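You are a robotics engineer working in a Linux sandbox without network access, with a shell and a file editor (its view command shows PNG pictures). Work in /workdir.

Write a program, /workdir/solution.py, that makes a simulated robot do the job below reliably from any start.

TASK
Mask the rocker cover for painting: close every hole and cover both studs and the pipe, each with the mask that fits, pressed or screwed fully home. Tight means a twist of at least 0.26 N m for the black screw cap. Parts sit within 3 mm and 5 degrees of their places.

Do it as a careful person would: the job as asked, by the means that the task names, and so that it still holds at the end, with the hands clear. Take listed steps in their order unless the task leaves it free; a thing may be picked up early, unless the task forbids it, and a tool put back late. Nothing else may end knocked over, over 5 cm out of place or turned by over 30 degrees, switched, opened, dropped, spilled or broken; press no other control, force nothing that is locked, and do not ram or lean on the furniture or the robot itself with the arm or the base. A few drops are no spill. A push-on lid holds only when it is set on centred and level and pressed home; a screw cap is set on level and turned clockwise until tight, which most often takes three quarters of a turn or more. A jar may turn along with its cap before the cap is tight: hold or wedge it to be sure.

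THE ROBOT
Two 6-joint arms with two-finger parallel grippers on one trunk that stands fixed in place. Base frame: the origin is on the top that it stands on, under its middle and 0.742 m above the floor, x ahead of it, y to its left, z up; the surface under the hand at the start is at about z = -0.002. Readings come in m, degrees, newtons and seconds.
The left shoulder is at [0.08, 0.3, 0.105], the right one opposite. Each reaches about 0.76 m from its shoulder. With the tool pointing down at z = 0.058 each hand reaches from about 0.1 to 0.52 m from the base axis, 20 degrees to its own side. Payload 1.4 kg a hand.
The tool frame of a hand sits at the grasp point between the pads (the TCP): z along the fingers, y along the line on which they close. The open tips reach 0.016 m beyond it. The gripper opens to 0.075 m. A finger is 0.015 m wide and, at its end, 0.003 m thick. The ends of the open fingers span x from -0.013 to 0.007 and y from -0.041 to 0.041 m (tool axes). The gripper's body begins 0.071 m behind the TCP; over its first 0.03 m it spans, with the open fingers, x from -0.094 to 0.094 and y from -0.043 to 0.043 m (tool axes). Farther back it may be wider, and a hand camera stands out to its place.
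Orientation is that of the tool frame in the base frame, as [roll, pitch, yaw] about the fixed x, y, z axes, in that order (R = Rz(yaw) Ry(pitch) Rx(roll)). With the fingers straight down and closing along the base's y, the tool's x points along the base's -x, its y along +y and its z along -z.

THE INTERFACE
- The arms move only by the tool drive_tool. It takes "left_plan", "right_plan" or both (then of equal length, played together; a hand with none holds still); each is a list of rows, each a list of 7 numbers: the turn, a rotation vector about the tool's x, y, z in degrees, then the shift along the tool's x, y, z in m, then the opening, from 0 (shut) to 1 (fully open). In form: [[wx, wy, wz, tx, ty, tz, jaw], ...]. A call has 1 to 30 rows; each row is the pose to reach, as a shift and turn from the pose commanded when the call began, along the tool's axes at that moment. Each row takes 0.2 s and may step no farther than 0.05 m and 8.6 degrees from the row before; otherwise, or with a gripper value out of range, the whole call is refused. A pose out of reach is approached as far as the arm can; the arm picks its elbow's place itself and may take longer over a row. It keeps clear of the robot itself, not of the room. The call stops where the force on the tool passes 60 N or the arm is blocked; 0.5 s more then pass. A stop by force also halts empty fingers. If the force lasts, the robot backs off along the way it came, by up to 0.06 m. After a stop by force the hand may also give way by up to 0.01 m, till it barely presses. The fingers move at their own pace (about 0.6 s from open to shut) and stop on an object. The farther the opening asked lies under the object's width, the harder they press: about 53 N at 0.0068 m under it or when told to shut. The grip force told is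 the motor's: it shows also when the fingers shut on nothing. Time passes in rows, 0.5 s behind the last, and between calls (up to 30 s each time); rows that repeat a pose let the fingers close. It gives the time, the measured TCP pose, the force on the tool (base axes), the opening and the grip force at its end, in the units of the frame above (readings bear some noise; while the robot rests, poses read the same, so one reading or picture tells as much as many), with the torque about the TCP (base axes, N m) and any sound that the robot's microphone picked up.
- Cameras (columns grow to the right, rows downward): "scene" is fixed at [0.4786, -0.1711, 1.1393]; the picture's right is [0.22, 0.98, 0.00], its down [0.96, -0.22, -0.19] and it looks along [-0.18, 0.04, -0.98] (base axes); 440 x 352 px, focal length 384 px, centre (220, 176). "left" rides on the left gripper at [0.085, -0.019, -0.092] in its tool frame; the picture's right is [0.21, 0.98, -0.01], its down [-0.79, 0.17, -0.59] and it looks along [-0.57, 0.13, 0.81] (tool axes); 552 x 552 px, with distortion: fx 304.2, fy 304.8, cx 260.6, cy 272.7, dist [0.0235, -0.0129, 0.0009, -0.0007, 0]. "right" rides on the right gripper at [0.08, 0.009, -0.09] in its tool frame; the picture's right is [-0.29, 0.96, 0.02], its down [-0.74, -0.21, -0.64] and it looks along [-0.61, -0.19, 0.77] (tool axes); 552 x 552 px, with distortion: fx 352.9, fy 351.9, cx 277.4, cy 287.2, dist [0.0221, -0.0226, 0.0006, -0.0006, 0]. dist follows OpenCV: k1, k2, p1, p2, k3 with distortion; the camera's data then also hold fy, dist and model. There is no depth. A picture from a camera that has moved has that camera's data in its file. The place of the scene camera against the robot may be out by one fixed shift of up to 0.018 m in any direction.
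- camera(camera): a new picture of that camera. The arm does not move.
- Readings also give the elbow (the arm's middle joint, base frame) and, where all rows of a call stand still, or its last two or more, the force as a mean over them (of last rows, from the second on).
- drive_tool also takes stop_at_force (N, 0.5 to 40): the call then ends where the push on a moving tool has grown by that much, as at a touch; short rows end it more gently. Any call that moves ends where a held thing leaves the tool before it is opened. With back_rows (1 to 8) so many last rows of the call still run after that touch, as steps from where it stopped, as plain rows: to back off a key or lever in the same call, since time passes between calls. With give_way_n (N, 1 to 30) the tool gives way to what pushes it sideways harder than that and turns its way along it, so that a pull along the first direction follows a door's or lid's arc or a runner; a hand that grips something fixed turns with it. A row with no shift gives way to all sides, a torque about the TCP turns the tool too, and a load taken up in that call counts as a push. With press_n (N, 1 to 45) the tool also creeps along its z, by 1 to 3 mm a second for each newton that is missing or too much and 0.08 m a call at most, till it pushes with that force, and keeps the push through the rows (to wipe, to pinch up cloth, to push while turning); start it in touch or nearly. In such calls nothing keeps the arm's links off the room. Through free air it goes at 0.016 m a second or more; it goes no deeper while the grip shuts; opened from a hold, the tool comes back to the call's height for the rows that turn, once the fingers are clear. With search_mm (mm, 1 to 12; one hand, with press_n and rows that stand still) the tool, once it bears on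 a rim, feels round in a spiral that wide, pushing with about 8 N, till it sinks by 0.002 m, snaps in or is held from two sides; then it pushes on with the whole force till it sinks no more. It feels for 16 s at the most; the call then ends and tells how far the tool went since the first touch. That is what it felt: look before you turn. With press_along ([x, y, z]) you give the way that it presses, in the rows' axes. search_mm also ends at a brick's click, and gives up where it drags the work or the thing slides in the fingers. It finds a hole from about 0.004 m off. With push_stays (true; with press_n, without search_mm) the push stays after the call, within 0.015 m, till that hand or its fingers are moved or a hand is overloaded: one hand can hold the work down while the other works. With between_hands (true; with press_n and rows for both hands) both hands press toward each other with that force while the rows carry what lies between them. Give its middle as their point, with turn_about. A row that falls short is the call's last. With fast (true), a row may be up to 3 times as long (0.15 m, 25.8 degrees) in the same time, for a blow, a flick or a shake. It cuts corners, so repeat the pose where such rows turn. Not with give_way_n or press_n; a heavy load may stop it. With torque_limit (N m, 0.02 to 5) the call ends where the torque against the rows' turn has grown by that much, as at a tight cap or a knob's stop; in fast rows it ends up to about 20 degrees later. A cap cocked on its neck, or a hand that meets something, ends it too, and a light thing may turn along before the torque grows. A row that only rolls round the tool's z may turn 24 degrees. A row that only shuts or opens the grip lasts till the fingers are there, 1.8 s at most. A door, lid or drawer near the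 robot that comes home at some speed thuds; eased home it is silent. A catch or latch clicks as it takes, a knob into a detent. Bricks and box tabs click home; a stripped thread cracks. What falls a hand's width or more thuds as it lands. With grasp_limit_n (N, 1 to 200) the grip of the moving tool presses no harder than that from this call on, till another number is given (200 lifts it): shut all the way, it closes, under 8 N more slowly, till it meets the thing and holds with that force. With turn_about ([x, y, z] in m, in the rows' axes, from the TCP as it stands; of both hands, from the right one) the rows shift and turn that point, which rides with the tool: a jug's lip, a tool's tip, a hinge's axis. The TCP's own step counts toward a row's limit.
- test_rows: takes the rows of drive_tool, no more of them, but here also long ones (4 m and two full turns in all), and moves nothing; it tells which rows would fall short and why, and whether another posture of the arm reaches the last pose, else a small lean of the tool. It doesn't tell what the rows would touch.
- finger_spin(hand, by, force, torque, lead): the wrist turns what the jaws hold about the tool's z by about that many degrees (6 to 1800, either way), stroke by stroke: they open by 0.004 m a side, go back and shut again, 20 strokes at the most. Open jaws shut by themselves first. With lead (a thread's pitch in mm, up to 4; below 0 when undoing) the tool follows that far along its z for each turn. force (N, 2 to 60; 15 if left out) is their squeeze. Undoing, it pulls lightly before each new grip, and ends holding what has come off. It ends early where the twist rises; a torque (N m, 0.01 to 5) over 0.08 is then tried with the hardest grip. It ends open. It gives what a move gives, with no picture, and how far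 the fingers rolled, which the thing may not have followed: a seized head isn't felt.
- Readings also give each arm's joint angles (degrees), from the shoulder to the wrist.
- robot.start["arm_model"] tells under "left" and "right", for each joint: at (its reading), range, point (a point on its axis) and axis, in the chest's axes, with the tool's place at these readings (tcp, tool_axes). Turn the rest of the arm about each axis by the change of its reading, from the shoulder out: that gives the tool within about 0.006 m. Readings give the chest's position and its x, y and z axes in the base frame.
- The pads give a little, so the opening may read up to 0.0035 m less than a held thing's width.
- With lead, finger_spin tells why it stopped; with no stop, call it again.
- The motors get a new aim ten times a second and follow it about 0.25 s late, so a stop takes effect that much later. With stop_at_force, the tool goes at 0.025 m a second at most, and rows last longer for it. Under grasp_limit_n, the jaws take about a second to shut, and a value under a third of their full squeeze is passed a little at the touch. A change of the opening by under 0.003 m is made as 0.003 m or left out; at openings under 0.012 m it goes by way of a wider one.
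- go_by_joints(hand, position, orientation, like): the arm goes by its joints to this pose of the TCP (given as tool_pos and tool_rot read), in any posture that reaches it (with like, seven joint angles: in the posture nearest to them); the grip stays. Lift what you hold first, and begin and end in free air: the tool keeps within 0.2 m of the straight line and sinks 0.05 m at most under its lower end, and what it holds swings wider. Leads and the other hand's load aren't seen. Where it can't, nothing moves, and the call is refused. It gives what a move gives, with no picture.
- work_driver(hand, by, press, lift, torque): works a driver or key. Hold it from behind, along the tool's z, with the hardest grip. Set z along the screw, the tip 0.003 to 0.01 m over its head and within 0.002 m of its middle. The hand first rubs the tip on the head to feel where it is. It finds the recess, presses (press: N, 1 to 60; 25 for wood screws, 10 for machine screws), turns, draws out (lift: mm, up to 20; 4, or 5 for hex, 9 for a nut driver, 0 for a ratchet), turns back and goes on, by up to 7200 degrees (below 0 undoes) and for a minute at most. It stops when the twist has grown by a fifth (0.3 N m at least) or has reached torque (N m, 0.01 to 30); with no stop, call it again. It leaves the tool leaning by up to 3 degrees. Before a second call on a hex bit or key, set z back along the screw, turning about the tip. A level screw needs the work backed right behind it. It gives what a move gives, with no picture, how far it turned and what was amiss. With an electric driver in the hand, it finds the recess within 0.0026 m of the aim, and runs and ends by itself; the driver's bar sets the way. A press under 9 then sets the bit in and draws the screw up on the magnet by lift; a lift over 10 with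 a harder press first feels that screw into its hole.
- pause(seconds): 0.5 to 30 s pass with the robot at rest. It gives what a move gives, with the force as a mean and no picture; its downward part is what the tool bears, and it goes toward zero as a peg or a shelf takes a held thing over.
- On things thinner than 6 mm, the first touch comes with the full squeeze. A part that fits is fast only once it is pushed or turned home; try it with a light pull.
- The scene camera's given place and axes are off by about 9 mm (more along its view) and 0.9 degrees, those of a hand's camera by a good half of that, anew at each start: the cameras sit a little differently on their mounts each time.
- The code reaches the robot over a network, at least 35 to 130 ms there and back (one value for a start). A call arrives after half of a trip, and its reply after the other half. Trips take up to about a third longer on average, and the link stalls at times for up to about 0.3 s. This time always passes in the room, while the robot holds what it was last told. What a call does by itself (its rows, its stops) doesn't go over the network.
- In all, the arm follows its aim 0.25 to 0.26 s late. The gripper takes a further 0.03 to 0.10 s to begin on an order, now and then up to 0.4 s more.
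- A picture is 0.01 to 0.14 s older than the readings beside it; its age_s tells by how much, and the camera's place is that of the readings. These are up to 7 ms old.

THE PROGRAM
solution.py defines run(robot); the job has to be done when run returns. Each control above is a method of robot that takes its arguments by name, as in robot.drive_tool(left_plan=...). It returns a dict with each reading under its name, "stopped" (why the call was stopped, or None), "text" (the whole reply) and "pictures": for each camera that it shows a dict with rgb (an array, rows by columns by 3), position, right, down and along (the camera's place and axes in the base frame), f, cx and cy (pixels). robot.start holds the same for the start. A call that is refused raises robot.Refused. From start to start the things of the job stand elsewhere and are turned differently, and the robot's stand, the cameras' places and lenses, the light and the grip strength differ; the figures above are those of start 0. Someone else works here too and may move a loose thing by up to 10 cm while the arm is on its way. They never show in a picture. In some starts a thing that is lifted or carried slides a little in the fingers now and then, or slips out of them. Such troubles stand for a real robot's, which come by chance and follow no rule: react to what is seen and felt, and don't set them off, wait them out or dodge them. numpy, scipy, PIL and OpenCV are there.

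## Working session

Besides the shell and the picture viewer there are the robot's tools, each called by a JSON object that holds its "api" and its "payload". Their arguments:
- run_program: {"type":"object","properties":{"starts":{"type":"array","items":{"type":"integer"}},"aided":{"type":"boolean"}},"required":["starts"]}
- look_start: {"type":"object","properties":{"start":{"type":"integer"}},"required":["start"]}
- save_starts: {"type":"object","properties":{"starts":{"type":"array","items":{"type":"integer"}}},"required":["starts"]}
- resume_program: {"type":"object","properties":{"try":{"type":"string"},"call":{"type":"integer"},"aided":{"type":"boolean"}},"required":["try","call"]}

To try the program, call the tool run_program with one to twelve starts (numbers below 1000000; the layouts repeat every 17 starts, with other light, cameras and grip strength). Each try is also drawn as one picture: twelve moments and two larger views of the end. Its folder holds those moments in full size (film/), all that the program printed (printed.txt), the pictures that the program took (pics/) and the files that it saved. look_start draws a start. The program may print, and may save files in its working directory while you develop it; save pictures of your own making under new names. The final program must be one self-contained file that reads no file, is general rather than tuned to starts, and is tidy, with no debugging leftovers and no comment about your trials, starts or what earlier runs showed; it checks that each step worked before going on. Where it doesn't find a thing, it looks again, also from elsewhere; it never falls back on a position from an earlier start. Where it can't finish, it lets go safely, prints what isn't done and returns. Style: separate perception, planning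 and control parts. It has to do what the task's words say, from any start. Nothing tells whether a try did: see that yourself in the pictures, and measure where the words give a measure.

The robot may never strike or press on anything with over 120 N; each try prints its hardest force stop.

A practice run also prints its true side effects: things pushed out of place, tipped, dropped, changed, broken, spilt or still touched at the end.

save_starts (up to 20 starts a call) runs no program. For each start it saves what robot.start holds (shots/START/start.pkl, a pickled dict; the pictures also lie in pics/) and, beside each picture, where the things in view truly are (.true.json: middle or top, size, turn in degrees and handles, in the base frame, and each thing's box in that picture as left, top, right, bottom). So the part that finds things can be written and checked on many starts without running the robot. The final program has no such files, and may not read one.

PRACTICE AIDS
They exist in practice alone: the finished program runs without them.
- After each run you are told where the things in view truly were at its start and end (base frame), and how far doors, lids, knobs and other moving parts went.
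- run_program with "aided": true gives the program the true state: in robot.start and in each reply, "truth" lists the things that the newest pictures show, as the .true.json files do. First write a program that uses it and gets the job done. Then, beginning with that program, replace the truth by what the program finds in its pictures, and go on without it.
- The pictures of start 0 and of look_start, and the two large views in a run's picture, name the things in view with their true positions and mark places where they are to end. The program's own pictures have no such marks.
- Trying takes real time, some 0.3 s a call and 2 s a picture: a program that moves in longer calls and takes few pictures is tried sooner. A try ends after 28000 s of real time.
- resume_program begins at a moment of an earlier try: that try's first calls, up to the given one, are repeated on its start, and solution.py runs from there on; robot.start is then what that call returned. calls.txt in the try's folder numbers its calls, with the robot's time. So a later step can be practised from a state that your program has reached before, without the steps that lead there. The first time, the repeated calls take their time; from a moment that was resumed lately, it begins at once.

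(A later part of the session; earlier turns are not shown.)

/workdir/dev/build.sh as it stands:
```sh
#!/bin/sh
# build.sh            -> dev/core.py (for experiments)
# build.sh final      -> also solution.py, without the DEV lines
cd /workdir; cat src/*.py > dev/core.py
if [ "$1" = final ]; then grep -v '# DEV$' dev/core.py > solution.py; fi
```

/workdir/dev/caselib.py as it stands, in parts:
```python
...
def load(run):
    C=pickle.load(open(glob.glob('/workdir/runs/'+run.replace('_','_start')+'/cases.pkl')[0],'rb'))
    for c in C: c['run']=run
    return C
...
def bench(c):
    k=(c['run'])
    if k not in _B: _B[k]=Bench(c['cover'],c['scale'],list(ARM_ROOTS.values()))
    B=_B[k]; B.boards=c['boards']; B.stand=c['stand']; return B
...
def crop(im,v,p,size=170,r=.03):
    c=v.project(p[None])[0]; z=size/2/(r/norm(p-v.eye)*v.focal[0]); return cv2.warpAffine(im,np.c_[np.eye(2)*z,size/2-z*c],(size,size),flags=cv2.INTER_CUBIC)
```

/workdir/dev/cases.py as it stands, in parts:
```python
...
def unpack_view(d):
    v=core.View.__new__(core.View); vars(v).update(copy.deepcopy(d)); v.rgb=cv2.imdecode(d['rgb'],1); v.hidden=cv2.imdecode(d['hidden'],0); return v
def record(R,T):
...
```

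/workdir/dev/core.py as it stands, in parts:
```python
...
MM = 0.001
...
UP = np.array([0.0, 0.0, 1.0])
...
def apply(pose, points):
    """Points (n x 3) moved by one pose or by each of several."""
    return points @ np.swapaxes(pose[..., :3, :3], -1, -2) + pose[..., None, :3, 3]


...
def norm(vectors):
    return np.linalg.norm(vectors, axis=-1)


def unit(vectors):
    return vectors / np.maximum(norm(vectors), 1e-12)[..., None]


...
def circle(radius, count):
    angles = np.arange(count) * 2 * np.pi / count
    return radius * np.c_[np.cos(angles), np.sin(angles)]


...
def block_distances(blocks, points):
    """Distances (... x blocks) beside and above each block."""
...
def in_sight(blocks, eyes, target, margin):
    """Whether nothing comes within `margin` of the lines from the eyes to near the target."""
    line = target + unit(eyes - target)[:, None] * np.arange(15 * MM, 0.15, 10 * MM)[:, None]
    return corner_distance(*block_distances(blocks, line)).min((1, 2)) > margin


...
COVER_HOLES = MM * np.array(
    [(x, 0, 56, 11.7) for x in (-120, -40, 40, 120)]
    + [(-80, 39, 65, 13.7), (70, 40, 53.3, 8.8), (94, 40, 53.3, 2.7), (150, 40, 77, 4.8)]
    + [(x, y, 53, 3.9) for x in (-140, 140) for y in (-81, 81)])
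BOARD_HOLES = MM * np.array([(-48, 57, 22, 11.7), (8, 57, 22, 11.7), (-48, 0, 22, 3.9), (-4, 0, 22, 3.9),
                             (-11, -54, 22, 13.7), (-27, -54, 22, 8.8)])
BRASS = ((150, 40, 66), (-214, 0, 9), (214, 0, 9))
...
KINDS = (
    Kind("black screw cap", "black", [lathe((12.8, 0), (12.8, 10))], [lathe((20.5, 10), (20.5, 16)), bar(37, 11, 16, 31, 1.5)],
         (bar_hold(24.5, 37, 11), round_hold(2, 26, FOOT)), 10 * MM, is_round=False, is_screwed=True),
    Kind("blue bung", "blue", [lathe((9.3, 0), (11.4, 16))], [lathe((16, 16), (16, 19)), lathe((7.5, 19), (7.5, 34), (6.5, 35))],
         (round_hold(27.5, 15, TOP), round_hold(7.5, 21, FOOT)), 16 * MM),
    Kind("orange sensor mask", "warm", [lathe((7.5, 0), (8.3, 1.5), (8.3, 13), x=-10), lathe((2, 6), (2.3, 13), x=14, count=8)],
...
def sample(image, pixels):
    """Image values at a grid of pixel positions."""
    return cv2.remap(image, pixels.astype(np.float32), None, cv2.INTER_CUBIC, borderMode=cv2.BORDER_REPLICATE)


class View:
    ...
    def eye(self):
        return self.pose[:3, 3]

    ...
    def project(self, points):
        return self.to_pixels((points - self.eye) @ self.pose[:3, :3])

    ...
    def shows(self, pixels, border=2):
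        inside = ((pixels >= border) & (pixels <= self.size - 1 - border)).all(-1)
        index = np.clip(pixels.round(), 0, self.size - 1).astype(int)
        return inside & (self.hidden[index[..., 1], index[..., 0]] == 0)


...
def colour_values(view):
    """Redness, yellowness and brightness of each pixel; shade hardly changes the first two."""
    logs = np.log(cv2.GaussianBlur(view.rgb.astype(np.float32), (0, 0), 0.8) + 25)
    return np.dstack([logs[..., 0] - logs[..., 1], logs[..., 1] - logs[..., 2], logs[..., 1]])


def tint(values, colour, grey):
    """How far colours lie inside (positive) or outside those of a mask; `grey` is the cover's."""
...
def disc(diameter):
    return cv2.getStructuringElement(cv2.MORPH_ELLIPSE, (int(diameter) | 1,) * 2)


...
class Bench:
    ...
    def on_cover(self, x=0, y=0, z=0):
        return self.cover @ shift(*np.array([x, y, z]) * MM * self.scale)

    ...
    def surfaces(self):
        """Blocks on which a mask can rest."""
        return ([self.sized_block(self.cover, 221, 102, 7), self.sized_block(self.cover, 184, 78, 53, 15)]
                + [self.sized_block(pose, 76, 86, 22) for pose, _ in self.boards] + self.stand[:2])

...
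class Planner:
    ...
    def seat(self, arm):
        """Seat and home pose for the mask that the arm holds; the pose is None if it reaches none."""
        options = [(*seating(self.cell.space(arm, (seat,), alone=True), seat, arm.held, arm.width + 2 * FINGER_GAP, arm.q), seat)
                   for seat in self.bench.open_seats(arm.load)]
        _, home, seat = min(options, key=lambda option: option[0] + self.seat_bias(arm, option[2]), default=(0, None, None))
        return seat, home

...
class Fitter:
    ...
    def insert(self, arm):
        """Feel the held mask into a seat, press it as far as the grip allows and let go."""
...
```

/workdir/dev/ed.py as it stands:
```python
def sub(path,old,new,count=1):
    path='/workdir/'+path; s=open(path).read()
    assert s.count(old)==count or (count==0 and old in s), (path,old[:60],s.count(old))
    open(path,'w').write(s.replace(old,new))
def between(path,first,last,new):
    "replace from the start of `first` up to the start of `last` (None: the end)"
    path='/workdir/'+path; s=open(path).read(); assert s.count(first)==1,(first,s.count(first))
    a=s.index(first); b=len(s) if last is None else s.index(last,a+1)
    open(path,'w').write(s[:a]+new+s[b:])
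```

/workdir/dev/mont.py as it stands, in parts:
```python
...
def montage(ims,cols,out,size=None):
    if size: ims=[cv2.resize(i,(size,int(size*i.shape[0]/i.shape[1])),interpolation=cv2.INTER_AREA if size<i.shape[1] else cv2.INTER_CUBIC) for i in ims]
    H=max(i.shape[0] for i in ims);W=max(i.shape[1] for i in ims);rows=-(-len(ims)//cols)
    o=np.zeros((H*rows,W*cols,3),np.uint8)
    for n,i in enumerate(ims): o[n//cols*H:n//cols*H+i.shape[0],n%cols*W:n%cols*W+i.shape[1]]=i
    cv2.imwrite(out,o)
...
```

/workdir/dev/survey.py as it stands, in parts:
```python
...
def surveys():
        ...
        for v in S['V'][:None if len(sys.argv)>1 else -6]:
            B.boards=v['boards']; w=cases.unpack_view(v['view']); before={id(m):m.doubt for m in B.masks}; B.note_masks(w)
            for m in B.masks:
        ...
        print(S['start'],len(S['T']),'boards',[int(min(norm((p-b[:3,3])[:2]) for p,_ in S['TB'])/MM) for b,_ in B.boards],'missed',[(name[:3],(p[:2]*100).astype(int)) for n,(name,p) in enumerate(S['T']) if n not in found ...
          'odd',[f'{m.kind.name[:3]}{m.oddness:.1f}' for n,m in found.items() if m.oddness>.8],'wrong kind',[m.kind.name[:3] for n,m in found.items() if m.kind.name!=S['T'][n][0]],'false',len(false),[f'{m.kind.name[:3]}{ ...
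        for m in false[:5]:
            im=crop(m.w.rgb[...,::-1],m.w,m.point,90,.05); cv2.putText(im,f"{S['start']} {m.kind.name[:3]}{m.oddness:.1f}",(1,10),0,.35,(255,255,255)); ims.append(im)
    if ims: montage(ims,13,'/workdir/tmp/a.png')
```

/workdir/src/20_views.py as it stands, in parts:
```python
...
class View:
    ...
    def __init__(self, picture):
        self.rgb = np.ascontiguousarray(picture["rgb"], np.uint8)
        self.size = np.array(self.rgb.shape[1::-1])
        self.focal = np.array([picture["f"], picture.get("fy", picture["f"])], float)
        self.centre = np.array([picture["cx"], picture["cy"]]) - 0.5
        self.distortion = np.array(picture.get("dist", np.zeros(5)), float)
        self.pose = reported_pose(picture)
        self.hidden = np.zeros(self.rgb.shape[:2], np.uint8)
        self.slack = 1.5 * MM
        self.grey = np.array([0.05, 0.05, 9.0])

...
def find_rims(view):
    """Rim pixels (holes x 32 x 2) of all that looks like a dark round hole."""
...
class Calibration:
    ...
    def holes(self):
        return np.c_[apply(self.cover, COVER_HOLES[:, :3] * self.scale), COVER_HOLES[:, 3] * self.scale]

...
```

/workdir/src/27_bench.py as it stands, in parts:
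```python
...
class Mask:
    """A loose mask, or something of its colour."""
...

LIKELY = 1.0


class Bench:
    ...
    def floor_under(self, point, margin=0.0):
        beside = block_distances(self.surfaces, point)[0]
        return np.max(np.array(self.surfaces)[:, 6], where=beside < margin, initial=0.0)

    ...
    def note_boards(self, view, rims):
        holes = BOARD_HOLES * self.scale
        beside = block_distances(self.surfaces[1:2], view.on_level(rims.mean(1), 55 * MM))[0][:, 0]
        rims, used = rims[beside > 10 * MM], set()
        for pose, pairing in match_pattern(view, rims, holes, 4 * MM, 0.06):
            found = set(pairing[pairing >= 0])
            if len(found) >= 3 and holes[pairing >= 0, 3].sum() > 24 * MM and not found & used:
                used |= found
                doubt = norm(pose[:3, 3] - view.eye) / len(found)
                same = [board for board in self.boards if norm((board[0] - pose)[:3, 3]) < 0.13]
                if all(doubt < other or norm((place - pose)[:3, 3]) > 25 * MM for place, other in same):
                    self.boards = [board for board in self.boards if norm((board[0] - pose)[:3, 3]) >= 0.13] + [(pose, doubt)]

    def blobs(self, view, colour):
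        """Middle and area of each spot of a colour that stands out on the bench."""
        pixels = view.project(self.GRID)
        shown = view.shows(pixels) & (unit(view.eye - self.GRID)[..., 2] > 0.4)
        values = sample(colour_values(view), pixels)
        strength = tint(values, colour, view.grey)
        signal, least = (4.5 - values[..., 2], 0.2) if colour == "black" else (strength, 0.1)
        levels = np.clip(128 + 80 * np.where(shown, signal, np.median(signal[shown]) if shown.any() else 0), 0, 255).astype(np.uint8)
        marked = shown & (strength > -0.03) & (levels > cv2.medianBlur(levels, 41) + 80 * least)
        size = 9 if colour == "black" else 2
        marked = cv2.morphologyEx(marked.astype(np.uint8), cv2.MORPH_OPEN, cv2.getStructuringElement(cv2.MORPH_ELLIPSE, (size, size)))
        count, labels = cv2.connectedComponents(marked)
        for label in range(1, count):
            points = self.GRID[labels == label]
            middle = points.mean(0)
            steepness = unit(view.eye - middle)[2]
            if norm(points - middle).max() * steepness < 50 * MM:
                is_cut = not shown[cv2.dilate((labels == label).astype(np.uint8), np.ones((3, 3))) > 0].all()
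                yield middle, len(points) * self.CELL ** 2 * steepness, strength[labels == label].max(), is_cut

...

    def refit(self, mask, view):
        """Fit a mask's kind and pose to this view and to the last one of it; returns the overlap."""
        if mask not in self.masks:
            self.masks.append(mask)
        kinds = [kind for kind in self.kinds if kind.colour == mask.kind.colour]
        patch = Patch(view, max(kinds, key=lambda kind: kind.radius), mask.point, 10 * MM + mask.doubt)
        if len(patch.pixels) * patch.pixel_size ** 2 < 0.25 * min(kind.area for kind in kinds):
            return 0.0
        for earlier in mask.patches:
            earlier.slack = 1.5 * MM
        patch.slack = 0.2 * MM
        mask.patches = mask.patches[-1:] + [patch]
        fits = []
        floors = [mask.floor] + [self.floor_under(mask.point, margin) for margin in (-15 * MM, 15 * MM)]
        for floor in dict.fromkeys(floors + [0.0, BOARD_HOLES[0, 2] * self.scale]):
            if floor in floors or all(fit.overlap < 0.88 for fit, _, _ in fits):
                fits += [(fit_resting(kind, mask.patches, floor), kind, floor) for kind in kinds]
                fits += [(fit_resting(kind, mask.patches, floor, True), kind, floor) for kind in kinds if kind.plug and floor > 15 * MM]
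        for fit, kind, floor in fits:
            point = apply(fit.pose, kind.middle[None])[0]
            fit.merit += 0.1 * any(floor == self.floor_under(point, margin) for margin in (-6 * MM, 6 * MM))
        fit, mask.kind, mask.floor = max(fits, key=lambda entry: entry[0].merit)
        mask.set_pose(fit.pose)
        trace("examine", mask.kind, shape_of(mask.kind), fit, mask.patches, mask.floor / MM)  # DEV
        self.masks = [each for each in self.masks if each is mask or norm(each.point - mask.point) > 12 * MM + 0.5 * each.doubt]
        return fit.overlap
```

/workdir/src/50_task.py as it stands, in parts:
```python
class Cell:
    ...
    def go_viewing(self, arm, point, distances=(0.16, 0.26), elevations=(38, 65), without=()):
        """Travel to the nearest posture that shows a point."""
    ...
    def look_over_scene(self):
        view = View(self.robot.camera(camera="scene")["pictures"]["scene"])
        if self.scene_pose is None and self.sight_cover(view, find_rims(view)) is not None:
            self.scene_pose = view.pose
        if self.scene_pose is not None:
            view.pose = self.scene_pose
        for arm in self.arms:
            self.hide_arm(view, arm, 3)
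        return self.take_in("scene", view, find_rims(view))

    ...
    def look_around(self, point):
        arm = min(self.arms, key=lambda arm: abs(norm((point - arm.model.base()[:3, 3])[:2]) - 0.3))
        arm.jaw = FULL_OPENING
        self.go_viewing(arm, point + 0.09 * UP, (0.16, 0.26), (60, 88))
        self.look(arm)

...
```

```bash
cd /workdir && cat > tmp/feat.py <<'EOF'
import sys; sys.path.insert(0,'/workdir/dev')
from survey import *
rows=[]
col={k.name:k.colour for k in KINDS}
for S in surveys():
    B=S['B']; B.boards=S['V'][-8]['boards']
    for vi,v in enumerate(S['V']):
        view=cases.unpack_view(v['view'])
        if v['cam']=='scene' and S['start']==55: continue
        pixels=view.project(B.GRID); shown=view.shows(pixels)&(unit(view.eye-B.GRID)[...,2]>0.4); values=sample(colour_values(view),pixels)
        if not shown.any(): continue
        for colour in ('black','blue','warm','green','yellow'):
            strength=tint(values,colour,view.grey)
            signal,least=(4.5-values[...,2],0.2) if colour=='black' else (strength,0.1)
            levels=np.clip(128+80*np.where(shown,signal,np.median(signal[shown])),0,255).astype(np.uint8)
            marked=shown&(strength>-0.03)&(levels>cv2.medianBlur(levels,41)+80*least)
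            size=9 if colour=='black' else 2
            marked=cv2.morphologyEx(marked.astype(np.uint8),cv2.MORPH_OPEN,cv2.getStructuringElement(cv2.MORPH_ELLIPSE,(size,size)))
            count,labels,st,_=cv2.connectedComponentsWithStats(marked)
            for l in range(1,count):
                x,y,w,h,_=st[l]; sl=np.s_[max(y-8,0):y+h+8,max(x-8,0):x+w+8]; blob=labels[sl]==l
                pts=B.GRID[sl][blob]; mid=pts.mean(0); steep=unit(view.eye-mid)[2]
                if len(pts)<6 or norm(pts-mid).max()*steep>.05: continue
                gap=cv2.distanceTransform((~blob).astype('u1'),cv2.DIST_L2,3); ring=(gap>2)&(gap<5); sh=shown[sl]
                if not (ring&sh).any(): continue
                sg=signal[sl]; core_=blob&(sg>=np.percentile(sg[blob],60))
                ray=unit(mid-view.eye); d=[(norm(np.cross(p-view.eye,ray)),name) for name,p in S['T']]; d0,name=min(d)
                rows.append(dict(s=S['start'],vi=vi,cam=v['cam'],colour=colour,truth=name if d0<.018 else '',tp=d0<.018 and col[name]==colour,area=len(pts)*B.CELL**2*steep/S['scale']**2,core=np.median(values[sl][core_],0),grey=view.grey.copy(),
                  ring=np.median(values[sl][ring&sh],0),strength=np.median(strength[sl][core_]),c50=np.median(sg[core_])-np.median(sg[ring&sh]),c75=np.median(sg[core_])-np.percentile(sg[ring&sh],75),c90=np.median(sg[core_])-np.percentile(sg[ring&sh],90),
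                  shown=sh[ring].mean(),dist=norm(view.eye-mid),steep=steep,mid=mid,ext=norm(np.cross(pts-mid,ray)).max()/S['scale'],eye=view.eye.copy(),
                  free=bool(in_sight(B.surfaces[:2]+B.stand,view.eye[None],mid,0.0)[0]),fd=float(block_distances(B.surfaces[:2]+B.stand,mid)[0].min()),im=crop(view.rgb[...,::-1],view,mid,70,.045)))
pickle.dump(rows,open('/workdir/tmp/feat.pkl','wb'))
EOF
time python tmp/feat.py; cat > tmp/feat2.py <<'EOF'
import pickle,numpy as np,cv2
R=pickle.load(open('/workdir/tmp/feat.pkl','rb'))
import sys; sys.path.insert(0,'/workdir/dev')
from core import *
np.set_printoptions(precision=2,suppress=True,linewidth=200)
for k in KINDS:
    T=[r for r in R if r['tp'] and r['truth']==k.name]; F=[r for r in R if not r['tp'] and r['colour']==k.colour and .2<r['area']/k.area<3.5]
    print(k.name,len(T),len(F))
    for nm,f in dict(area=lambda r:r['area']/k.area,ext=lambda r:r['ext']/k.radius,strength=lambda r:r['strength'],c50=lambda r:r['c50'],c75=lambda r:r['c75'],c90=lambda r:r['c90'],shown=lambda r:r['shown'],red=lambda r:(r['core']-r['grey'])[0],yel=lambda r:(r['core']-r['grey'])[1],dl=lambda r:(r['core']-r['ring'])[2]).items():
        print(f'  {nm:9}',np.percentile([f(r) for r in T],[2,10,50,90,98]),np.percentile([f(r) for r in F] or [0],[2,10,50,90,98]))
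EOF
python tmp/feat2.py
```

```text
black screw cap 109 2124
  area      [0.15 0.29 0.7  0.9  0.98] [0.23 0.29 0.47 1.12 2.23]
  ext       [0.44 0.53 0.76 0.84 0.88] [0.43 0.48 0.61 1.09 1.76]
  strength  [0.05 0.11 0.18 0.21 0.22] [0.04 0.08 0.16 0.21 0.22]
  c50       [0.41 0.62 1.19 1.69 1.83] [0.1  0.36 1.47 1.84 1.99]
  c75       [0.06 0.39 0.87 1.42 1.61] [-0.1   0.14  1.32  1.74  1.92]
  c90       [-0.1   0.17  0.58  1.07  1.37] [-0.34 -0.01  1.09  1.6   1.84]
  shown     [0.66 0.7  1.   1.   1.  ] [0.44 0.7  1.   1.   1.  ]
  red       [-0.06 -0.05  0.01  0.04  0.05] [-0.07 -0.04 -0.    0.03  0.05]
  yel       [-0.09 -0.07 -0.04 -0.    0.02] [-0.09 -0.06 -0.01  0.04  0.06]
  dl        [-1.83 -1.69 -1.19 -0.62 -0.41] [-1.99 -1.84 -1.47 -0.36 -0.1 ]
blue bung 635 2
  area      [0.07 0.27 0.85 1.04 1.1 ] [0.22 0.23 0.23 0.24 0.24]
  ext       [0.24 0.61 0.82 0.93 0.99] [0.78 0.79 0.87 0.94 0.96]
  strength  [0.25 0.38 0.54 0.77 0.86] [0.04 0.06 0.18 0.3  0.33]
  c50       [1.02 1.17 1.46 1.87 2.17] [0.32 0.36 0.59 0.81 0.85]
  c75       [0.86 1.01 1.37 1.75 2.09] [0.29 0.33 0.53 0.72 0.76]
  c90       [0.64 0.86 1.25 1.64 2.01] [0.23 0.26 0.45 0.63 0.66]
  shown     [0.45 0.59 1.   1.   1.  ] [0.72 0.74 0.86 0.97 0.99]
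  red       [-0.74 -0.64 -0.45 -0.32 -0.27] [-0.2  -0.19 -0.14 -0.09 -0.08]
  yel       [-0.72 -0.69 -0.57 -0.5  -0.44] [-0.67 -0.64 -0.52 -0.39 -0.37]
  dl        [-1.1  -0.92 -0.3   0.04  0.18] [-1.06 -0.97 -0.53 -0.09  0.  ]
orange sensor mask 149 76
  area      [0.17 0.31 0.91 1.31 1.52] [0.2  0.21 0.32 0.73 1.18]
  ext       [0.4  0.61 0.88 1.02 1.08] [0.36 0.42 0.79 1.26 2.31]
  strength  [0.1  0.14 0.27 0.43 0.5 ] [-0.01  0.    0.04  0.11  0.22]
  c50       [0.29 0.33 0.46 0.58 0.62] [0.02 0.05 0.13 0.21 0.45]
  c75       [0.26 0.31 0.45 0.56 0.61] [-0.    0.02  0.07  0.17  0.39]
  c90       [0.24 0.28 0.43 0.54 0.59] [-0.01  0.01  0.04  0.16  0.38]
  shown     [0.47 0.56 1.   1.   1.  ] [0.4  0.54 0.82 1.   1.  ]
  red       [0.49 0.54 0.65 0.81 0.86] [0.27 0.31 0.35 0.41 0.59]
  yel       [0.13 0.19 0.63 0.93 1.02] [0.14 0.24 0.33 0.55 0.94]
  dl        [-1.03 -0.73 -0.31  0.03  0.16] [-1.27 -1.1  -0.13  0.19  0.35]
red pipe cap 134 131
  area      [0.14 0.42 1.33 1.59 1.68] [0.21 0.23 0.47 1.31 2.27]
  ext       [0.48 0.74 1.03 1.16 1.2 ] [0.38 0.51 0.94 1.83 2.89]
  strength  [0.29 0.43 0.69 0.9  1.01] [-0.02  0.    0.04  0.12  0.24]
  c50       [0.49 0.59 0.84 1.05 1.2 ] [0.02 0.05 0.14 0.22 0.43]
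  c75       [0.48 0.58 0.83 1.02 1.19] [0.01 0.02 0.09 0.19 0.38]
  c90       [0.47 0.56 0.81 1.   1.18] [-0.01  0.01  0.05  0.17  0.36]
  shown     [0.47 0.56 1.   1.   1.  ] [0.43 0.56 1.   1.   1.  ]
  red       [0.72 0.83 1.07 1.25 1.43] [0.27 0.31 0.36 0.43 0.58]
  yel       [-0.42 -0.31 -0.04  0.4   0.47] [0.13 0.18 0.34 0.55 0.78]
  dl        [-1.74 -1.56 -1.02 -0.39 -0.22] [-1.37 -1.23 -0.26  0.05  0.25]
green stud cap 264 73
  area      [0.12 0.46 1.02 1.35 1.45] [0.21 0.22 0.38 1.29 2.08]
  ext       [0.34 0.51 0.89 1.05 1.09] [0.32 0.38 0.62 1.32 3.78]
  strength  [0.12 0.22 0.51 0.63 0.81] [-0.02 -0.01  0.03  0.08  0.11]
  c50       [0.37 0.52 0.81 0.99 1.11] [0.12 0.16 0.25 0.39 0.42]
  c75       [0.34 0.5  0.79 0.98 1.09] [0.08 0.1  0.22 0.33 0.37]
  c90       [0.33 0.46 0.78 0.97 1.08] [0.03 0.05 0.14 0.29 0.32]
  shown     [0.49 0.62 1.   1.   1.  ] [0.5 0.7 1.  1.  1. ]
  red       [-0.78 -0.69 -0.58 -0.31 -0.17] [-0.23 -0.19  0.05  0.08  0.11]
  yel       [0.31 0.36 0.5  0.63 0.79] [0.18 0.25 0.82 1.19 1.29]
  dl        [-0.94 -0.84 -0.17  0.25  0.34] [-0.75 -0.19  0.42  0.74  0.9 ]
yellow bung 630 633
  area      [0.15 0.4  1.   1.6  2.21] [0.21 0.26 0.66 1.87 2.99]
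  ext       [0.28 0.56 0.87 1.06 1.17] [0.33 0.42 0.71 1.6  2.25]
  strength  [0.07 0.13 0.36 0.62 0.77] [-0.02 -0.01  0.06  0.21  0.29]
  c50       [0.24 0.33 0.62 0.98 1.11] [0.01 0.03 0.12 0.55 0.66]
  c75       [0.21 0.29 0.59 0.97 1.09] [-0.    0.02  0.08  0.52  0.63]
  c90       [0.17 0.26 0.55 0.96 1.07] [-0.02  0.    0.05  0.41  0.54]
  shown     [0.53 0.64 1.   1.   1.  ] [0.38 0.55 0.99 1.   1.  ]
  red       [0.07 0.1  0.17 0.25 0.28] [-0.19  0.1   0.15  0.26  0.41]
  yel       [0.53 0.6  0.82 1.08 1.23] [0.34 0.4  0.49 0.67 0.77]
  dl        [-0.42 -0.28  0.22  0.59  0.76] [-0.78 -0.48 -0.05  0.09  0.28]
real	0m47.654s
user	0m49.414s
sys	0m1.470s
```

```bash
cd /workdir && cat > tmp/feat3.py <<'EOF'
import pickle,sys; sys.path.insert(0,'/workdir/dev')
from survey import *
R=pickle.load(open('/workdir/tmp/feat.pkl','rb'))
SS={}
for S in surveys(): S['B'].boards=S['V'][-8]['boards']; SS[S['start']]=S['B']
ims=[]
for r in R:
    B=SS[r['s']]; ray=unit(r['mid']-r['eye'])
    k=r['k']=min((k for k in KINDS if k.colour==r['colour']),key=lambda k:abs(np.log(r['area']/k.area)))
    known=[]
    if r['colour']=='yellow': known=[B.on_cover(*b)[:3,3] for b in BRASS]
    if r['colour']=='black': known=list(apply(B.cover,COVER_HOLES[:6,:3]*B.scale))+[p for b,_ in B.boards for p in apply(b,BOARD_HOLES[:,:3]*B.scale)]
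    r['known']=any(norm(np.cross(p-r['eye'],ray))<.014 for p in known)
    a=r['area']/k.area/(0.75 if k.colour=='black' else 1)
    r['odd']=abs(np.log(a))+3*max(0,1-r['c75']/(.6 if k.colour=='black' else .3))+2*max(0,r['ext']/k.radius-1.15)+2*(1-r['shown'])+(k.colour=='black')*(r['fd']<.008 or not r['free'])*1.5+9*r['known']
for k in KINDS:
    T=[r for r in R if r['tp'] and r['truth']==k.name]; F=sorted([r for r in R if not r['tp'] and r['k'] is k and r['odd']<1.3],key=lambda r:r['odd'])
    print(k.name,len(T),np.percentile([r['odd'] for r in T],[10,50,75,90]),len(F),[sum(r['odd']<x for r in F) for x in (.3,.6,1)],sum(bool(r['truth']) for r in F))
    F=[r for r in F if not r['truth']]
    for r in F[:48]:
        im=r['im'].copy(); cv2.putText(im,f"{r['s']}{k.name[:2]}{r['odd']:.1f}",(1,10),0,.35,(255,255,255)); ims.append(im)
montage(ims,16,'/workdir/tmp/a.png')
EOF
python tmp/feat3.py
```

```text
black screw cap 109 [0.08 0.28 1.04 2.23] 14 [np.int64(0), np.int64(5), np.int64(10)] 0
blue bung 635 [0.02 0.24 0.89 2.07] 0 [0, 0, 0] 0
orange sensor mask 149 [0.05 0.35 0.87 1.55] 0 [0, 0, 0] 0
red pipe cap 134 [0.19 0.36 0.94 1.65] 3 [np.int64(0), np.int64(0), np.int64(0)] 0
green stud cap 264 [0.05 0.3  0.68 1.38] 14 [np.int64(0), np.int64(2), np.int64(8)] 14
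yellow bung 630 [0.04 0.31 0.82 1.69] 32 [np.int64(6), np.int64(13), np.int64(23)] 29
```

View /workdir/tmp/a.png

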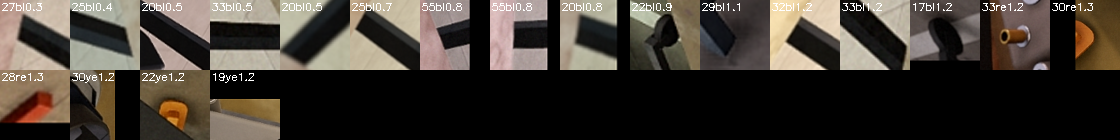

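```bash
cd /workdir && cat > tmp/e.py <<'EOF'
import sys; sys.path.insert(0,'/workdir/dev')
from ed import *
between('src/27_bench.py','    def blobs(self, view, colour):','    def refit(self, mask, view):','''    def spots(self, view):
        """Each spot that stands out in a mask's colour: the colour, its cells, its contrast, and
        how much of its surround is hidden."""
        pixels = view.project(self.GRID)
        shown = view.shows(pixels) & (unit(view.eye - self.GRID)[..., 2] > 0.4)
        values = sample(colour_values(view), pixels)
        for colour in dict.fromkeys(kind.colour for kind in self.kinds if shown.any()):
            strength = tint(values, colour, view.grey)
            signal = (4.5 - values[..., 2]) / 2 if colour == "black" else strength
            levels = np.clip(128 + 80 * np.where(shown, signal, np.median(signal[shown])), 0, 255).astype(np.uint8)
            rise = cv2.subtract(levels, cv2.medianBlur(levels, 41)) * (strength > -0.03)
            marked = (rise > np.maximum(0.4 * cv2.dilate(rise, disc(15)), 8)).astype(np.uint8)
            marked = cv2.morphologyEx(marked, cv2.MORPH_OPEN, disc(9) if colour == "black" else np.ones((2, 2)))
            _, labels, boxes, _ = cv2.connectedComponentsWithStats(marked)
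            for label, (x, y, width, height, _) in list(enumerate(boxes))[1:]:
                box = np.s_[max(y - 5, 0):y + height + 5, max(x - 5, 0):x + width + 5]
                spot = labels[box] == label
                ring = np.abs(cv2.distanceTransform((~spot).astype(np.uint8), cv2.DIST_L2, 3) - 3.5) < 1.5
                if shown[box][ring].any():
                    contrast = np.percentile(signal[box][spot], 80) - np.percentile(signal[box][ring & shown[box]], 75)
                    yield colour, self.GRID[box][spot], contrast, 1 - shown[box][ring].mean()

    def lookalikes(self, colour):
        """Places where something else than a loose mask has this colour."""
        places = [seat.head for seat in self.seats if seat.is_taken]
        if colour == "black":
            patterns = [(self.cover, COVER_HOLES[:6])] + [(pose, BOARD_HOLES) for pose, _ in self.boards]
            return places + [hole for pose, holes in patterns for hole in apply(pose, holes[:, :3] * self.scale)]
        return places + [self.on_cover(*brass)[:3, 3] for brass in BRASS if colour == "yellow"]

    def sightings(self, view):
        """The loose masks that a view shows; a spot counts for the colour that is plainest in it."""
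        taken = []
        for colour, cells, contrast, hidden in sorted(self.spots(view), key=lambda spot: -len(spot[1]) * spot[2]):
            middle, is_black = cells.mean(0), colour == "black"
            ray = unit(middle - view.eye)
            for floor in sorted({surface[6] for surface in self.surfaces} | {0.0}, reverse=True):
                point = view.eye + ray * (floor + 12 * MM - view.eye[2]) / ray[2]
                if self.floor_under(point, 3 * MM) >= floor:
                    break
            distance = norm(point - view.eye)
            shrink = distance / norm(middle - view.eye)
            area = len(cells) * -ray[2] * (shrink * self.CELL) ** 2 * (1.3 if is_black else 1.0)
            kind = min((kind for kind in self.kinds if kind.colour == colour), key=lambda kind: abs(np.log(area / kind.area)))
            extent = shrink * norm(np.cross(cells - middle, ray)).max() / kind.radius
            oddness = abs(np.log(area / kind.area)) + max(3 - 10 * contrast, 0) + 2 * max(extent - 1.15, 0) + 2 * hidden
            if is_black and not in_sight(self.surfaces[:2] + self.stand, view.eye[None], middle + 25 * MM * ray, 0.0)[0]:
                oddness += 1.2
            if oddness < UNLIKELY and all(norm(np.cross(place - view.eye, ray)) > 14 * MM for place in taken + self.lookalikes(colour)):
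                taken.append(point)
                yield Mask(kind, point, floor, view.doubt + 0.008 * distance / -ray[2] + 30 * MM * hidden, oddness)

    def note_masks(self, view):
        """Bring the list of loose masks up to date."""
        unseen = list(self.masks)
        for new in list(self.sightings(view)):
            alike = [mask for mask in unseen if mask.kind.colour == new.kind.colour]
            old = min(alike, key=lambda mask: norm(mask.point - new.point), default=None)
            if old is None or norm(old.point - new.point) > 18 * MM + old.doubt + new.doubt:
                self.masks.append(new)
                continue
            unseen.remove(old)
            if new.doubt < old.doubt:
                old.point, old.floor, old.doubt = new.point, new.floor, new.doubt
            if new.oddness < old.oddness and old.pose is None:
                old.kind, old.oddness = new.kind, new.oddness
        for mask in unseen:
            way = view.eye - mask.point
            ring = view.project(mask.point + np.c_[circle(12 * MM + mask.doubt, 8), np.zeros(8)])
            if norm(way) < 0.4 and unit(way)[2] > 0.6 and view.shows(ring).all():
                if in_sight(self.surfaces + self.stand, view.eye[None], mask.point, 5 * MM):
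                    self.masks.remove(mask)

''')
sub('src/27_bench.py','LIKELY = 1.0\n','# Bounds of the oddness of what may be a mask.\nLIKELY, UNLIKELY = 1.0, 3.0\n')
sub('src/27_bench.py','norm((place - pose)[:3, 3]) > 25 * MM for','norm((place - pose)[:3, 3]) > 20 * MM + 2 * view.doubt for')
sub('src/20_views.py','        self.slack = 1.5 * MM\n','        self.slack, self.doubt = 1.5 * MM, 3 * MM\n')
sub('src/50_task.py','''        if self.scene_pose is not None:
            view.pose = self.scene_pose
''','''        view.pose, view.doubt = (view.pose, 35 * MM) if self.scene_pose is None else (self.scene_pose, 6 * MM)
''')
sub('dev/cases.py','vars(v).update(copy.deepcopy(d));','vars(v).update({"doubt":.003,**copy.deepcopy(d)});')
sub('dev/survey.py',"B.boards=v['boards']; w=cases.unpack_view(v['view']);","w=cases.unpack_view(v['view']); w.doubt=.003 if v['cam']!='scene' else .035 if S['start']==55 else .006; B.note_boards(w,find_rims(w));")
EOF
python tmp/e.py && sh dev/build.sh && time python dev/survey.py
```

```text
17 13 boards [2, 1] missed [] odd [] wrong kind [] false 10 []
18 13 boards [3, 2] missed [] odd [] wrong kind [] false 5 []
19 13 boards [3, 2] missed [] odd ['blu0.9'] wrong kind [] false 11 ['yel1.2']
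20 13 boards [3, 2] missed [] odd [] wrong kind [] false 6 ['bla0.2', 'bla0.4', 'yel0.7', 'bla1.0']
21 13 boards [3, 2] missed [] odd [] wrong kind [] false 4 ['yel0.6']
22 13 boards [6, 2] missed [] odd [] wrong kind [] false 5 ['yel0.6']
24 13 boards [0, 1] missed [] odd [] wrong kind [] false 6 ['blu0.4', 'bla1.1']
25 13 boards [5, 7] missed [('blu', array([  3, -41])), ('bla', array([ 19, -70]))] odd [] wrong kind [] false 4 ['blu0.1', 'yel0.2', 'bla0.6', 'bla0.6']
26 13 boards [4, 0] missed [('gre', array([35, 48])), ('bla', array([ 18, -25]))] odd [] wrong kind [] false 4 ['gre0.1', 'bla0.1', 'bla1.0']
27 13 boards [1, 1] missed [] odd ['bla1.7'] wrong kind [] false 6 ['bla0.5']
28 13 boards [1, 3] missed [('bla', array([ 24, -63]))] odd [] wrong kind [] false 10 ['yel1.0', 'red1.2']
29 13 boards [0, 1] missed [] odd [] wrong kind [] false 6 ['bla1.0']
30 13 boards [2, 2] missed [] odd ['yel0.8'] wrong kind [] false 10 ['yel0.6']
31 13 boards [1, 0] missed [] odd [] wrong kind [] false 4 ['yel0.8']
32 13 boards [3, 3] missed [('yel', array([29, 30]))] odd ['yel1.0', 'yel2.0'] wrong kind [] false 11 ['yel0.0', 'gre0.0', 'yel0.9']
33 13 boards [3, 0] missed [] odd ['bla1.5'] wrong kind [] false 7 ['bla0.4', 'yel0.5', 'bla1.0']
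40 13 boards [3, 1] missed [] odd [] wrong kind [] false 4 ['yel0.0']
55 13 boards [23, 2] missed [('yel', array([ 7, -3]))] odd [] wrong kind [] false 16 ['yel0.3', 'yel0.4', 'bla0.9']
real	1m12.219s
user	1m12.533s
sys	0m3.488s
```

View /workdir/tmp/a.png

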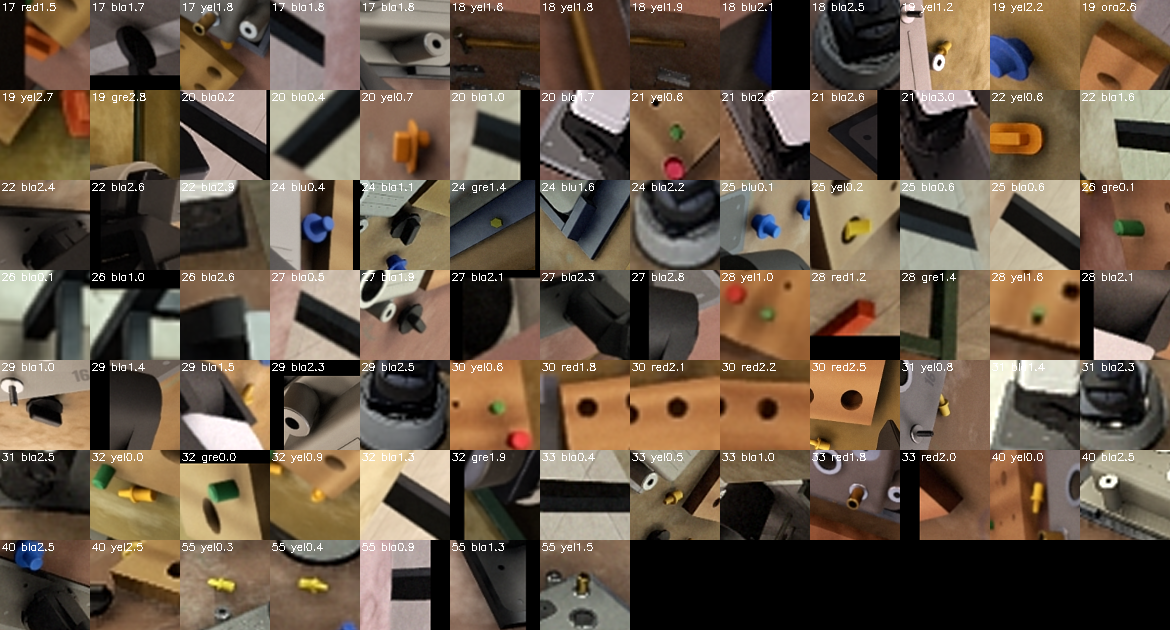

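```bash
cd /workdir && cat > tmp/t.py <<'EOF'
import sys; sys.path.insert(0,'/workdir/dev')
from survey import *
R=pickle.load(open('/workdir/tmp/feat.pkl','rb'))
for nm in ('yellow bung','orange sensor mask','green stud cap'):
    T=[r for r in R if r['colour']=='yellow' and r['truth']==nm and r['c75']>.2]
    print(nm,len(T),np.percentile([r['core'][0] for r in T],[0,2,10,50,90,98,100]),np.percentile([(r['core']-r['grey'])[0] for r in T],[0,2,10,50,90,98,100]))
print(np.percentile([r['grey'][:2] for r in R],[0,10,50,90,100],axis=0).T)
ims=[]
for S in surveys():
    if S['start'] not in (25,26,27,28,33): continue
    p=[p for n,p in S['T'] if n[:3]=='bla'][0]; n=0
    for v in S['V']:
        w=cases.unpack_view(v['view'])
        if w.shows(w.project(p[None]))[0] and n<5:
            n+=1; t=tint(colour_values(w),'black',w.grey); im=w.rgb[...,::-1].copy(); im[w.hidden>0]//=2
            ims+=[crop(im,w,p,90,.06),crop(np.dstack([np.clip(128+t*400,0,255).astype('u1')]*3),w,p,90,.06)]
            cv2.putText(ims[-2],f"{S['start']} {v['cam']} {unit(w.eye-p)[2]:.1f}",(1,10),0,.35,(255,255,255))
montage(ims,12,'/workdir/tmp/a.png')
EOF
python tmp/t.py
```

```text
yellow bung 618 [0.03 0.05 0.11 0.22 0.29 0.34 0.43] [-0.03  0.07  0.1   0.17  0.25  0.28  0.31]
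orange sensor mask 15 [0.39 0.4  0.4  0.43 0.46 0.46 0.46] [0.35 0.35 0.38 0.45 0.48 0.49 0.5 ]
green stud cap 73 [-0.2  -0.2  -0.17 -0.08  0.03  0.09  0.12] [-0.33 -0.31 -0.24 -0.15 -0.05  0.01  0.06]
[[-0.06 -0.02  0.04  0.11  0.17]
 [-0.07 -0.02  0.05  0.1   0.18]]
```

View /workdir/tmp/a.png

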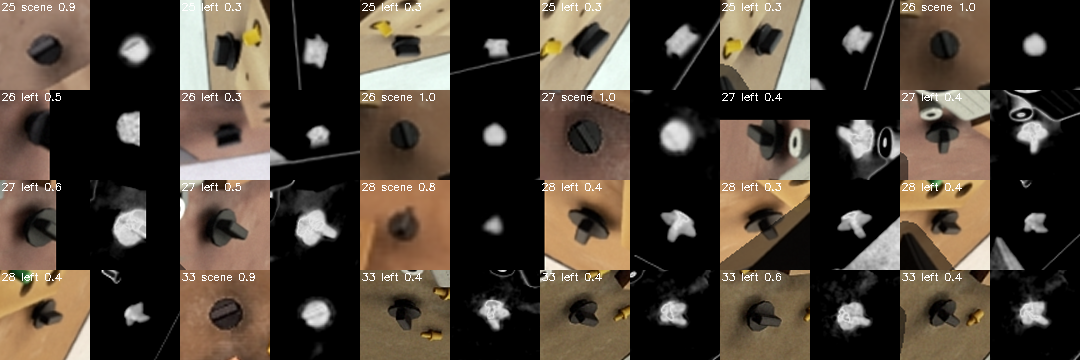

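```bash
cd /workdir && cat > tmp/e.py <<'EOF'
import sys; sys.path.insert(0,'/workdir/dev')
from ed import *
sub('src/27_bench.py','''            rise = cv2.subtract(levels, cv2.medianBlur(levels, 41)) * (strength > -0.03)
''','''            rise = cv2.subtract(levels, cv2.medianBlur(levels, 41)) * (cv2.dilate(strength, disc(11)) > 0)
''')
sub('src/27_bench.py','''                if shown[box][ring].any():
''','''                redness = np.median(values[box][spot, 0]) - view.grey[0]
                if shown[box][ring].any() and (colour != "yellow" or 0.04 < redness < 0.34):
''')
EOF
python tmp/e.py && sh dev/build.sh && time python dev/survey.py
```

```text
17 13 boards [2, 1] missed [] odd [] wrong kind [] false 13 []
18 13 boards [3, 2] missed [] odd [] wrong kind [] false 11 ['bla0.8']
19 13 boards [3, 2] missed [] odd [] wrong kind [] false 14 ['yel1.2', 'bla1.2']
20 13 boards [3, 2] missed [] odd [] wrong kind [] false 12 ['bla0.4', 'bla0.6', 'bla0.8']
21 13 boards [3, 2] missed [] odd [] wrong kind [] false 8 ['bla0.9']
22 13 boards [6, 2] missed [] odd [] wrong kind [] false 14 ['bla0.9', 'bla1.1', 'bla1.1', 'bla1.2']
24 13 boards [0, 1] missed [] odd [] wrong kind [] false 14 ['bla0.0', 'blu0.2', 'blu0.4', 'bla0.7']
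25 13 boards [5, 7] missed [('blu', array([  3, -41]))] odd [] wrong kind [] false 7 ['blu0.0', 'yel0.2', 'bla0.4', 'bla0.6']
26 13 boards [4, 0] missed [('gre', array([35, 48])), ('bla', array([ 18, -25]))] odd [] wrong kind [] false 10 ['gre0.1', 'bla0.3', 'bla0.5', 'bla1.0']
27 13 boards [1, 1] missed [] odd [] wrong kind [] false 12 ['bla0.3', 'bla0.3', 'bla1.1']
28 13 boards [1, 3] missed [] odd ['bla1.0'] wrong kind [] false 14 ['bla0.7', 'bla0.9', 'red1.2']
29 13 boards [0, 1] missed [] odd ['yel0.9'] wrong kind [] false 15 ['bla0.5']
30 13 boards [2, 2] missed [] odd ['yel0.9'] wrong kind [] false 14 ['bla0.3']
31 13 boards [1, 0] missed [] odd [] wrong kind [] false 10 ['yel0.7']
32 13 boards [3, 3] missed [('yel', array([29, 30]))] odd ['yel1.0', 'yel2.0'] wrong kind [] false 13 ['yel0.0', 'gre0.0', 'yel0.9', 'bla0.9', 'bla1.1']
33 13 boards [3, 0] missed [] odd ['bla0.9'] wrong kind [] false 8 ['yel0.5', 'bla0.9', 'bla1.1']
40 13 boards [3, 1] missed [] odd [] wrong kind [] false 15 ['yel0.0', 'bla0.9', 'bla1.2', 'bla1.2', 'yel1.3']
55 13 boards [23, 2] missed [('yel', array([ 7, -3]))] odd [] wrong kind [] false 22 ['yel0.3', 'yel0.4', 'yel0.5', 'bla0.8', 'bla1.3']
real	1m21.103s
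user	1m18.889s
sys	0m4.231s
```

```bash
cd /workdir && cat > tmp/t.py <<'EOF'
import sys; sys.path.insert(0,'/workdir/dev')
from survey import *
ims=[]
for S in surveys():
    if S['start'] not in (26,32,55): continue
    B=S['B']
    for n,v in enumerate(S['V']):
        w=cases.unpack_view(v['view']); w.doubt=.003 if v['cam']!='scene' else .035 if S['start']==55 else .006; B.note_boards(w,find_rims(w)); B.note_masks(w)
        if v['call']>S['V'][0]['call'] and sum(u['call']>S['V'][0]['call'] for u in S['V'][:n+1])<=2 or n==0:
            im=w.rgb[...,::-1].copy(); im[w.hidden>0]//=2
            for m in B.sightings(w):
                p=w.project(m.point[None])[0].astype(int); cv2.putText(im,f'{m.kind.name[:3]}{m.oddness:.1f}',tuple(p+[8,0]),0,.5,(255,255,255),1)
            for nm,p in S['T']: cv2.circle(im,tuple(np.clip(w.project(p[None])[0],-999,999).astype(int)),3,(255,0,255),1)
            ims.append(cv2.resize(im,(380,380)))
montage(ims,3,'/workdir/tmp/a.png')
EOF
python tmp/t.py
```

```text
(no output)
```

View /workdir/tmp/a.png

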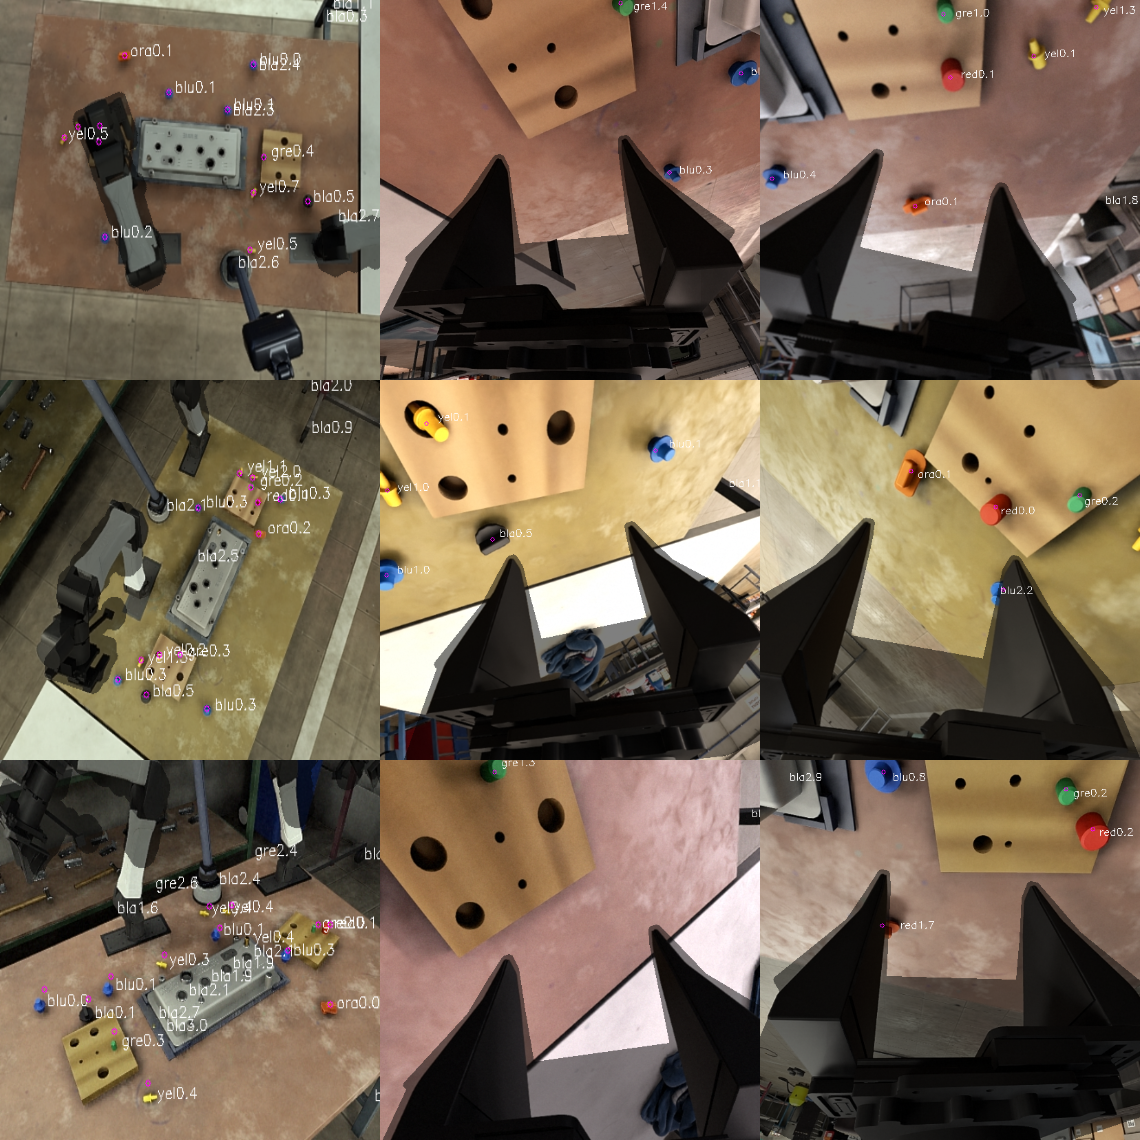

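```bash
cd /workdir && cat > tmp/e.py <<'EOF'
import sys; sys.path.insert(0,'/workdir/dev')
from ed import *
sub('src/27_bench.py','''                yield Mask(kind, point, floor, view.doubt + 0.008 * distance / -ray[2] + 30 * MM * hidden, oddness)
''','''                doubt = view.doubt + (0.006 * distance + 7 * MM * norm(ray[:2])) / -ray[2] + 20 * MM * hidden
                yield Mask(kind, point, floor, doubt, oddness)
''')
sub('src/27_bench.py','> 18 * MM + old.doubt + new.doubt','> 12 * MM + old.doubt + new.doubt')
sub('src/50_task.py','self.go_viewing(arm, point + 0.09 * UP, (0.16, 0.26), (60, 88))','self.go_viewing(arm, point + (self.bench.floor_under(point, 0.04) + 0.04) * UP, (0.27, 0.33), (60, 88))')
EOF
python tmp/e.py && sh dev/build.sh && cat > tmp/t.py <<'EOF'
import sys; sys.path.insert(0,'/workdir/dev')
from survey import *
for S in surveys():
    if S['start'] not in (26,): continue
    B=S['B']; p=[p for n,p in S['T'] if n[:3]=='bla'][0]; last=None
    for n,v in enumerate(S['V']):
        w=cases.unpack_view(v['view']); w.doubt=.003 if v['cam']!='scene' else .006; B.note_boards(w,find_rims(w)); B.note_masks(w)
        s=str([(m.kind.name[:3],((m.point-p)/MM).astype(int),round(m.doubt/MM),round(float(m.oddness),1)) for m in B.masks if norm(m.point-p)<.08])
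        if s!=last: print(n,v['cam'],w.eye-p,s); last=s
EOF
python tmp/t.py
```

```text
0 scene [-0.22  0.42  1.46] [('bla', array([-1,  6, -2]), 18, 0.5)]
25 scene [-0.22  0.42  1.46] [('bla', array([-3,  6, -2]), 18, 0.5)]
```

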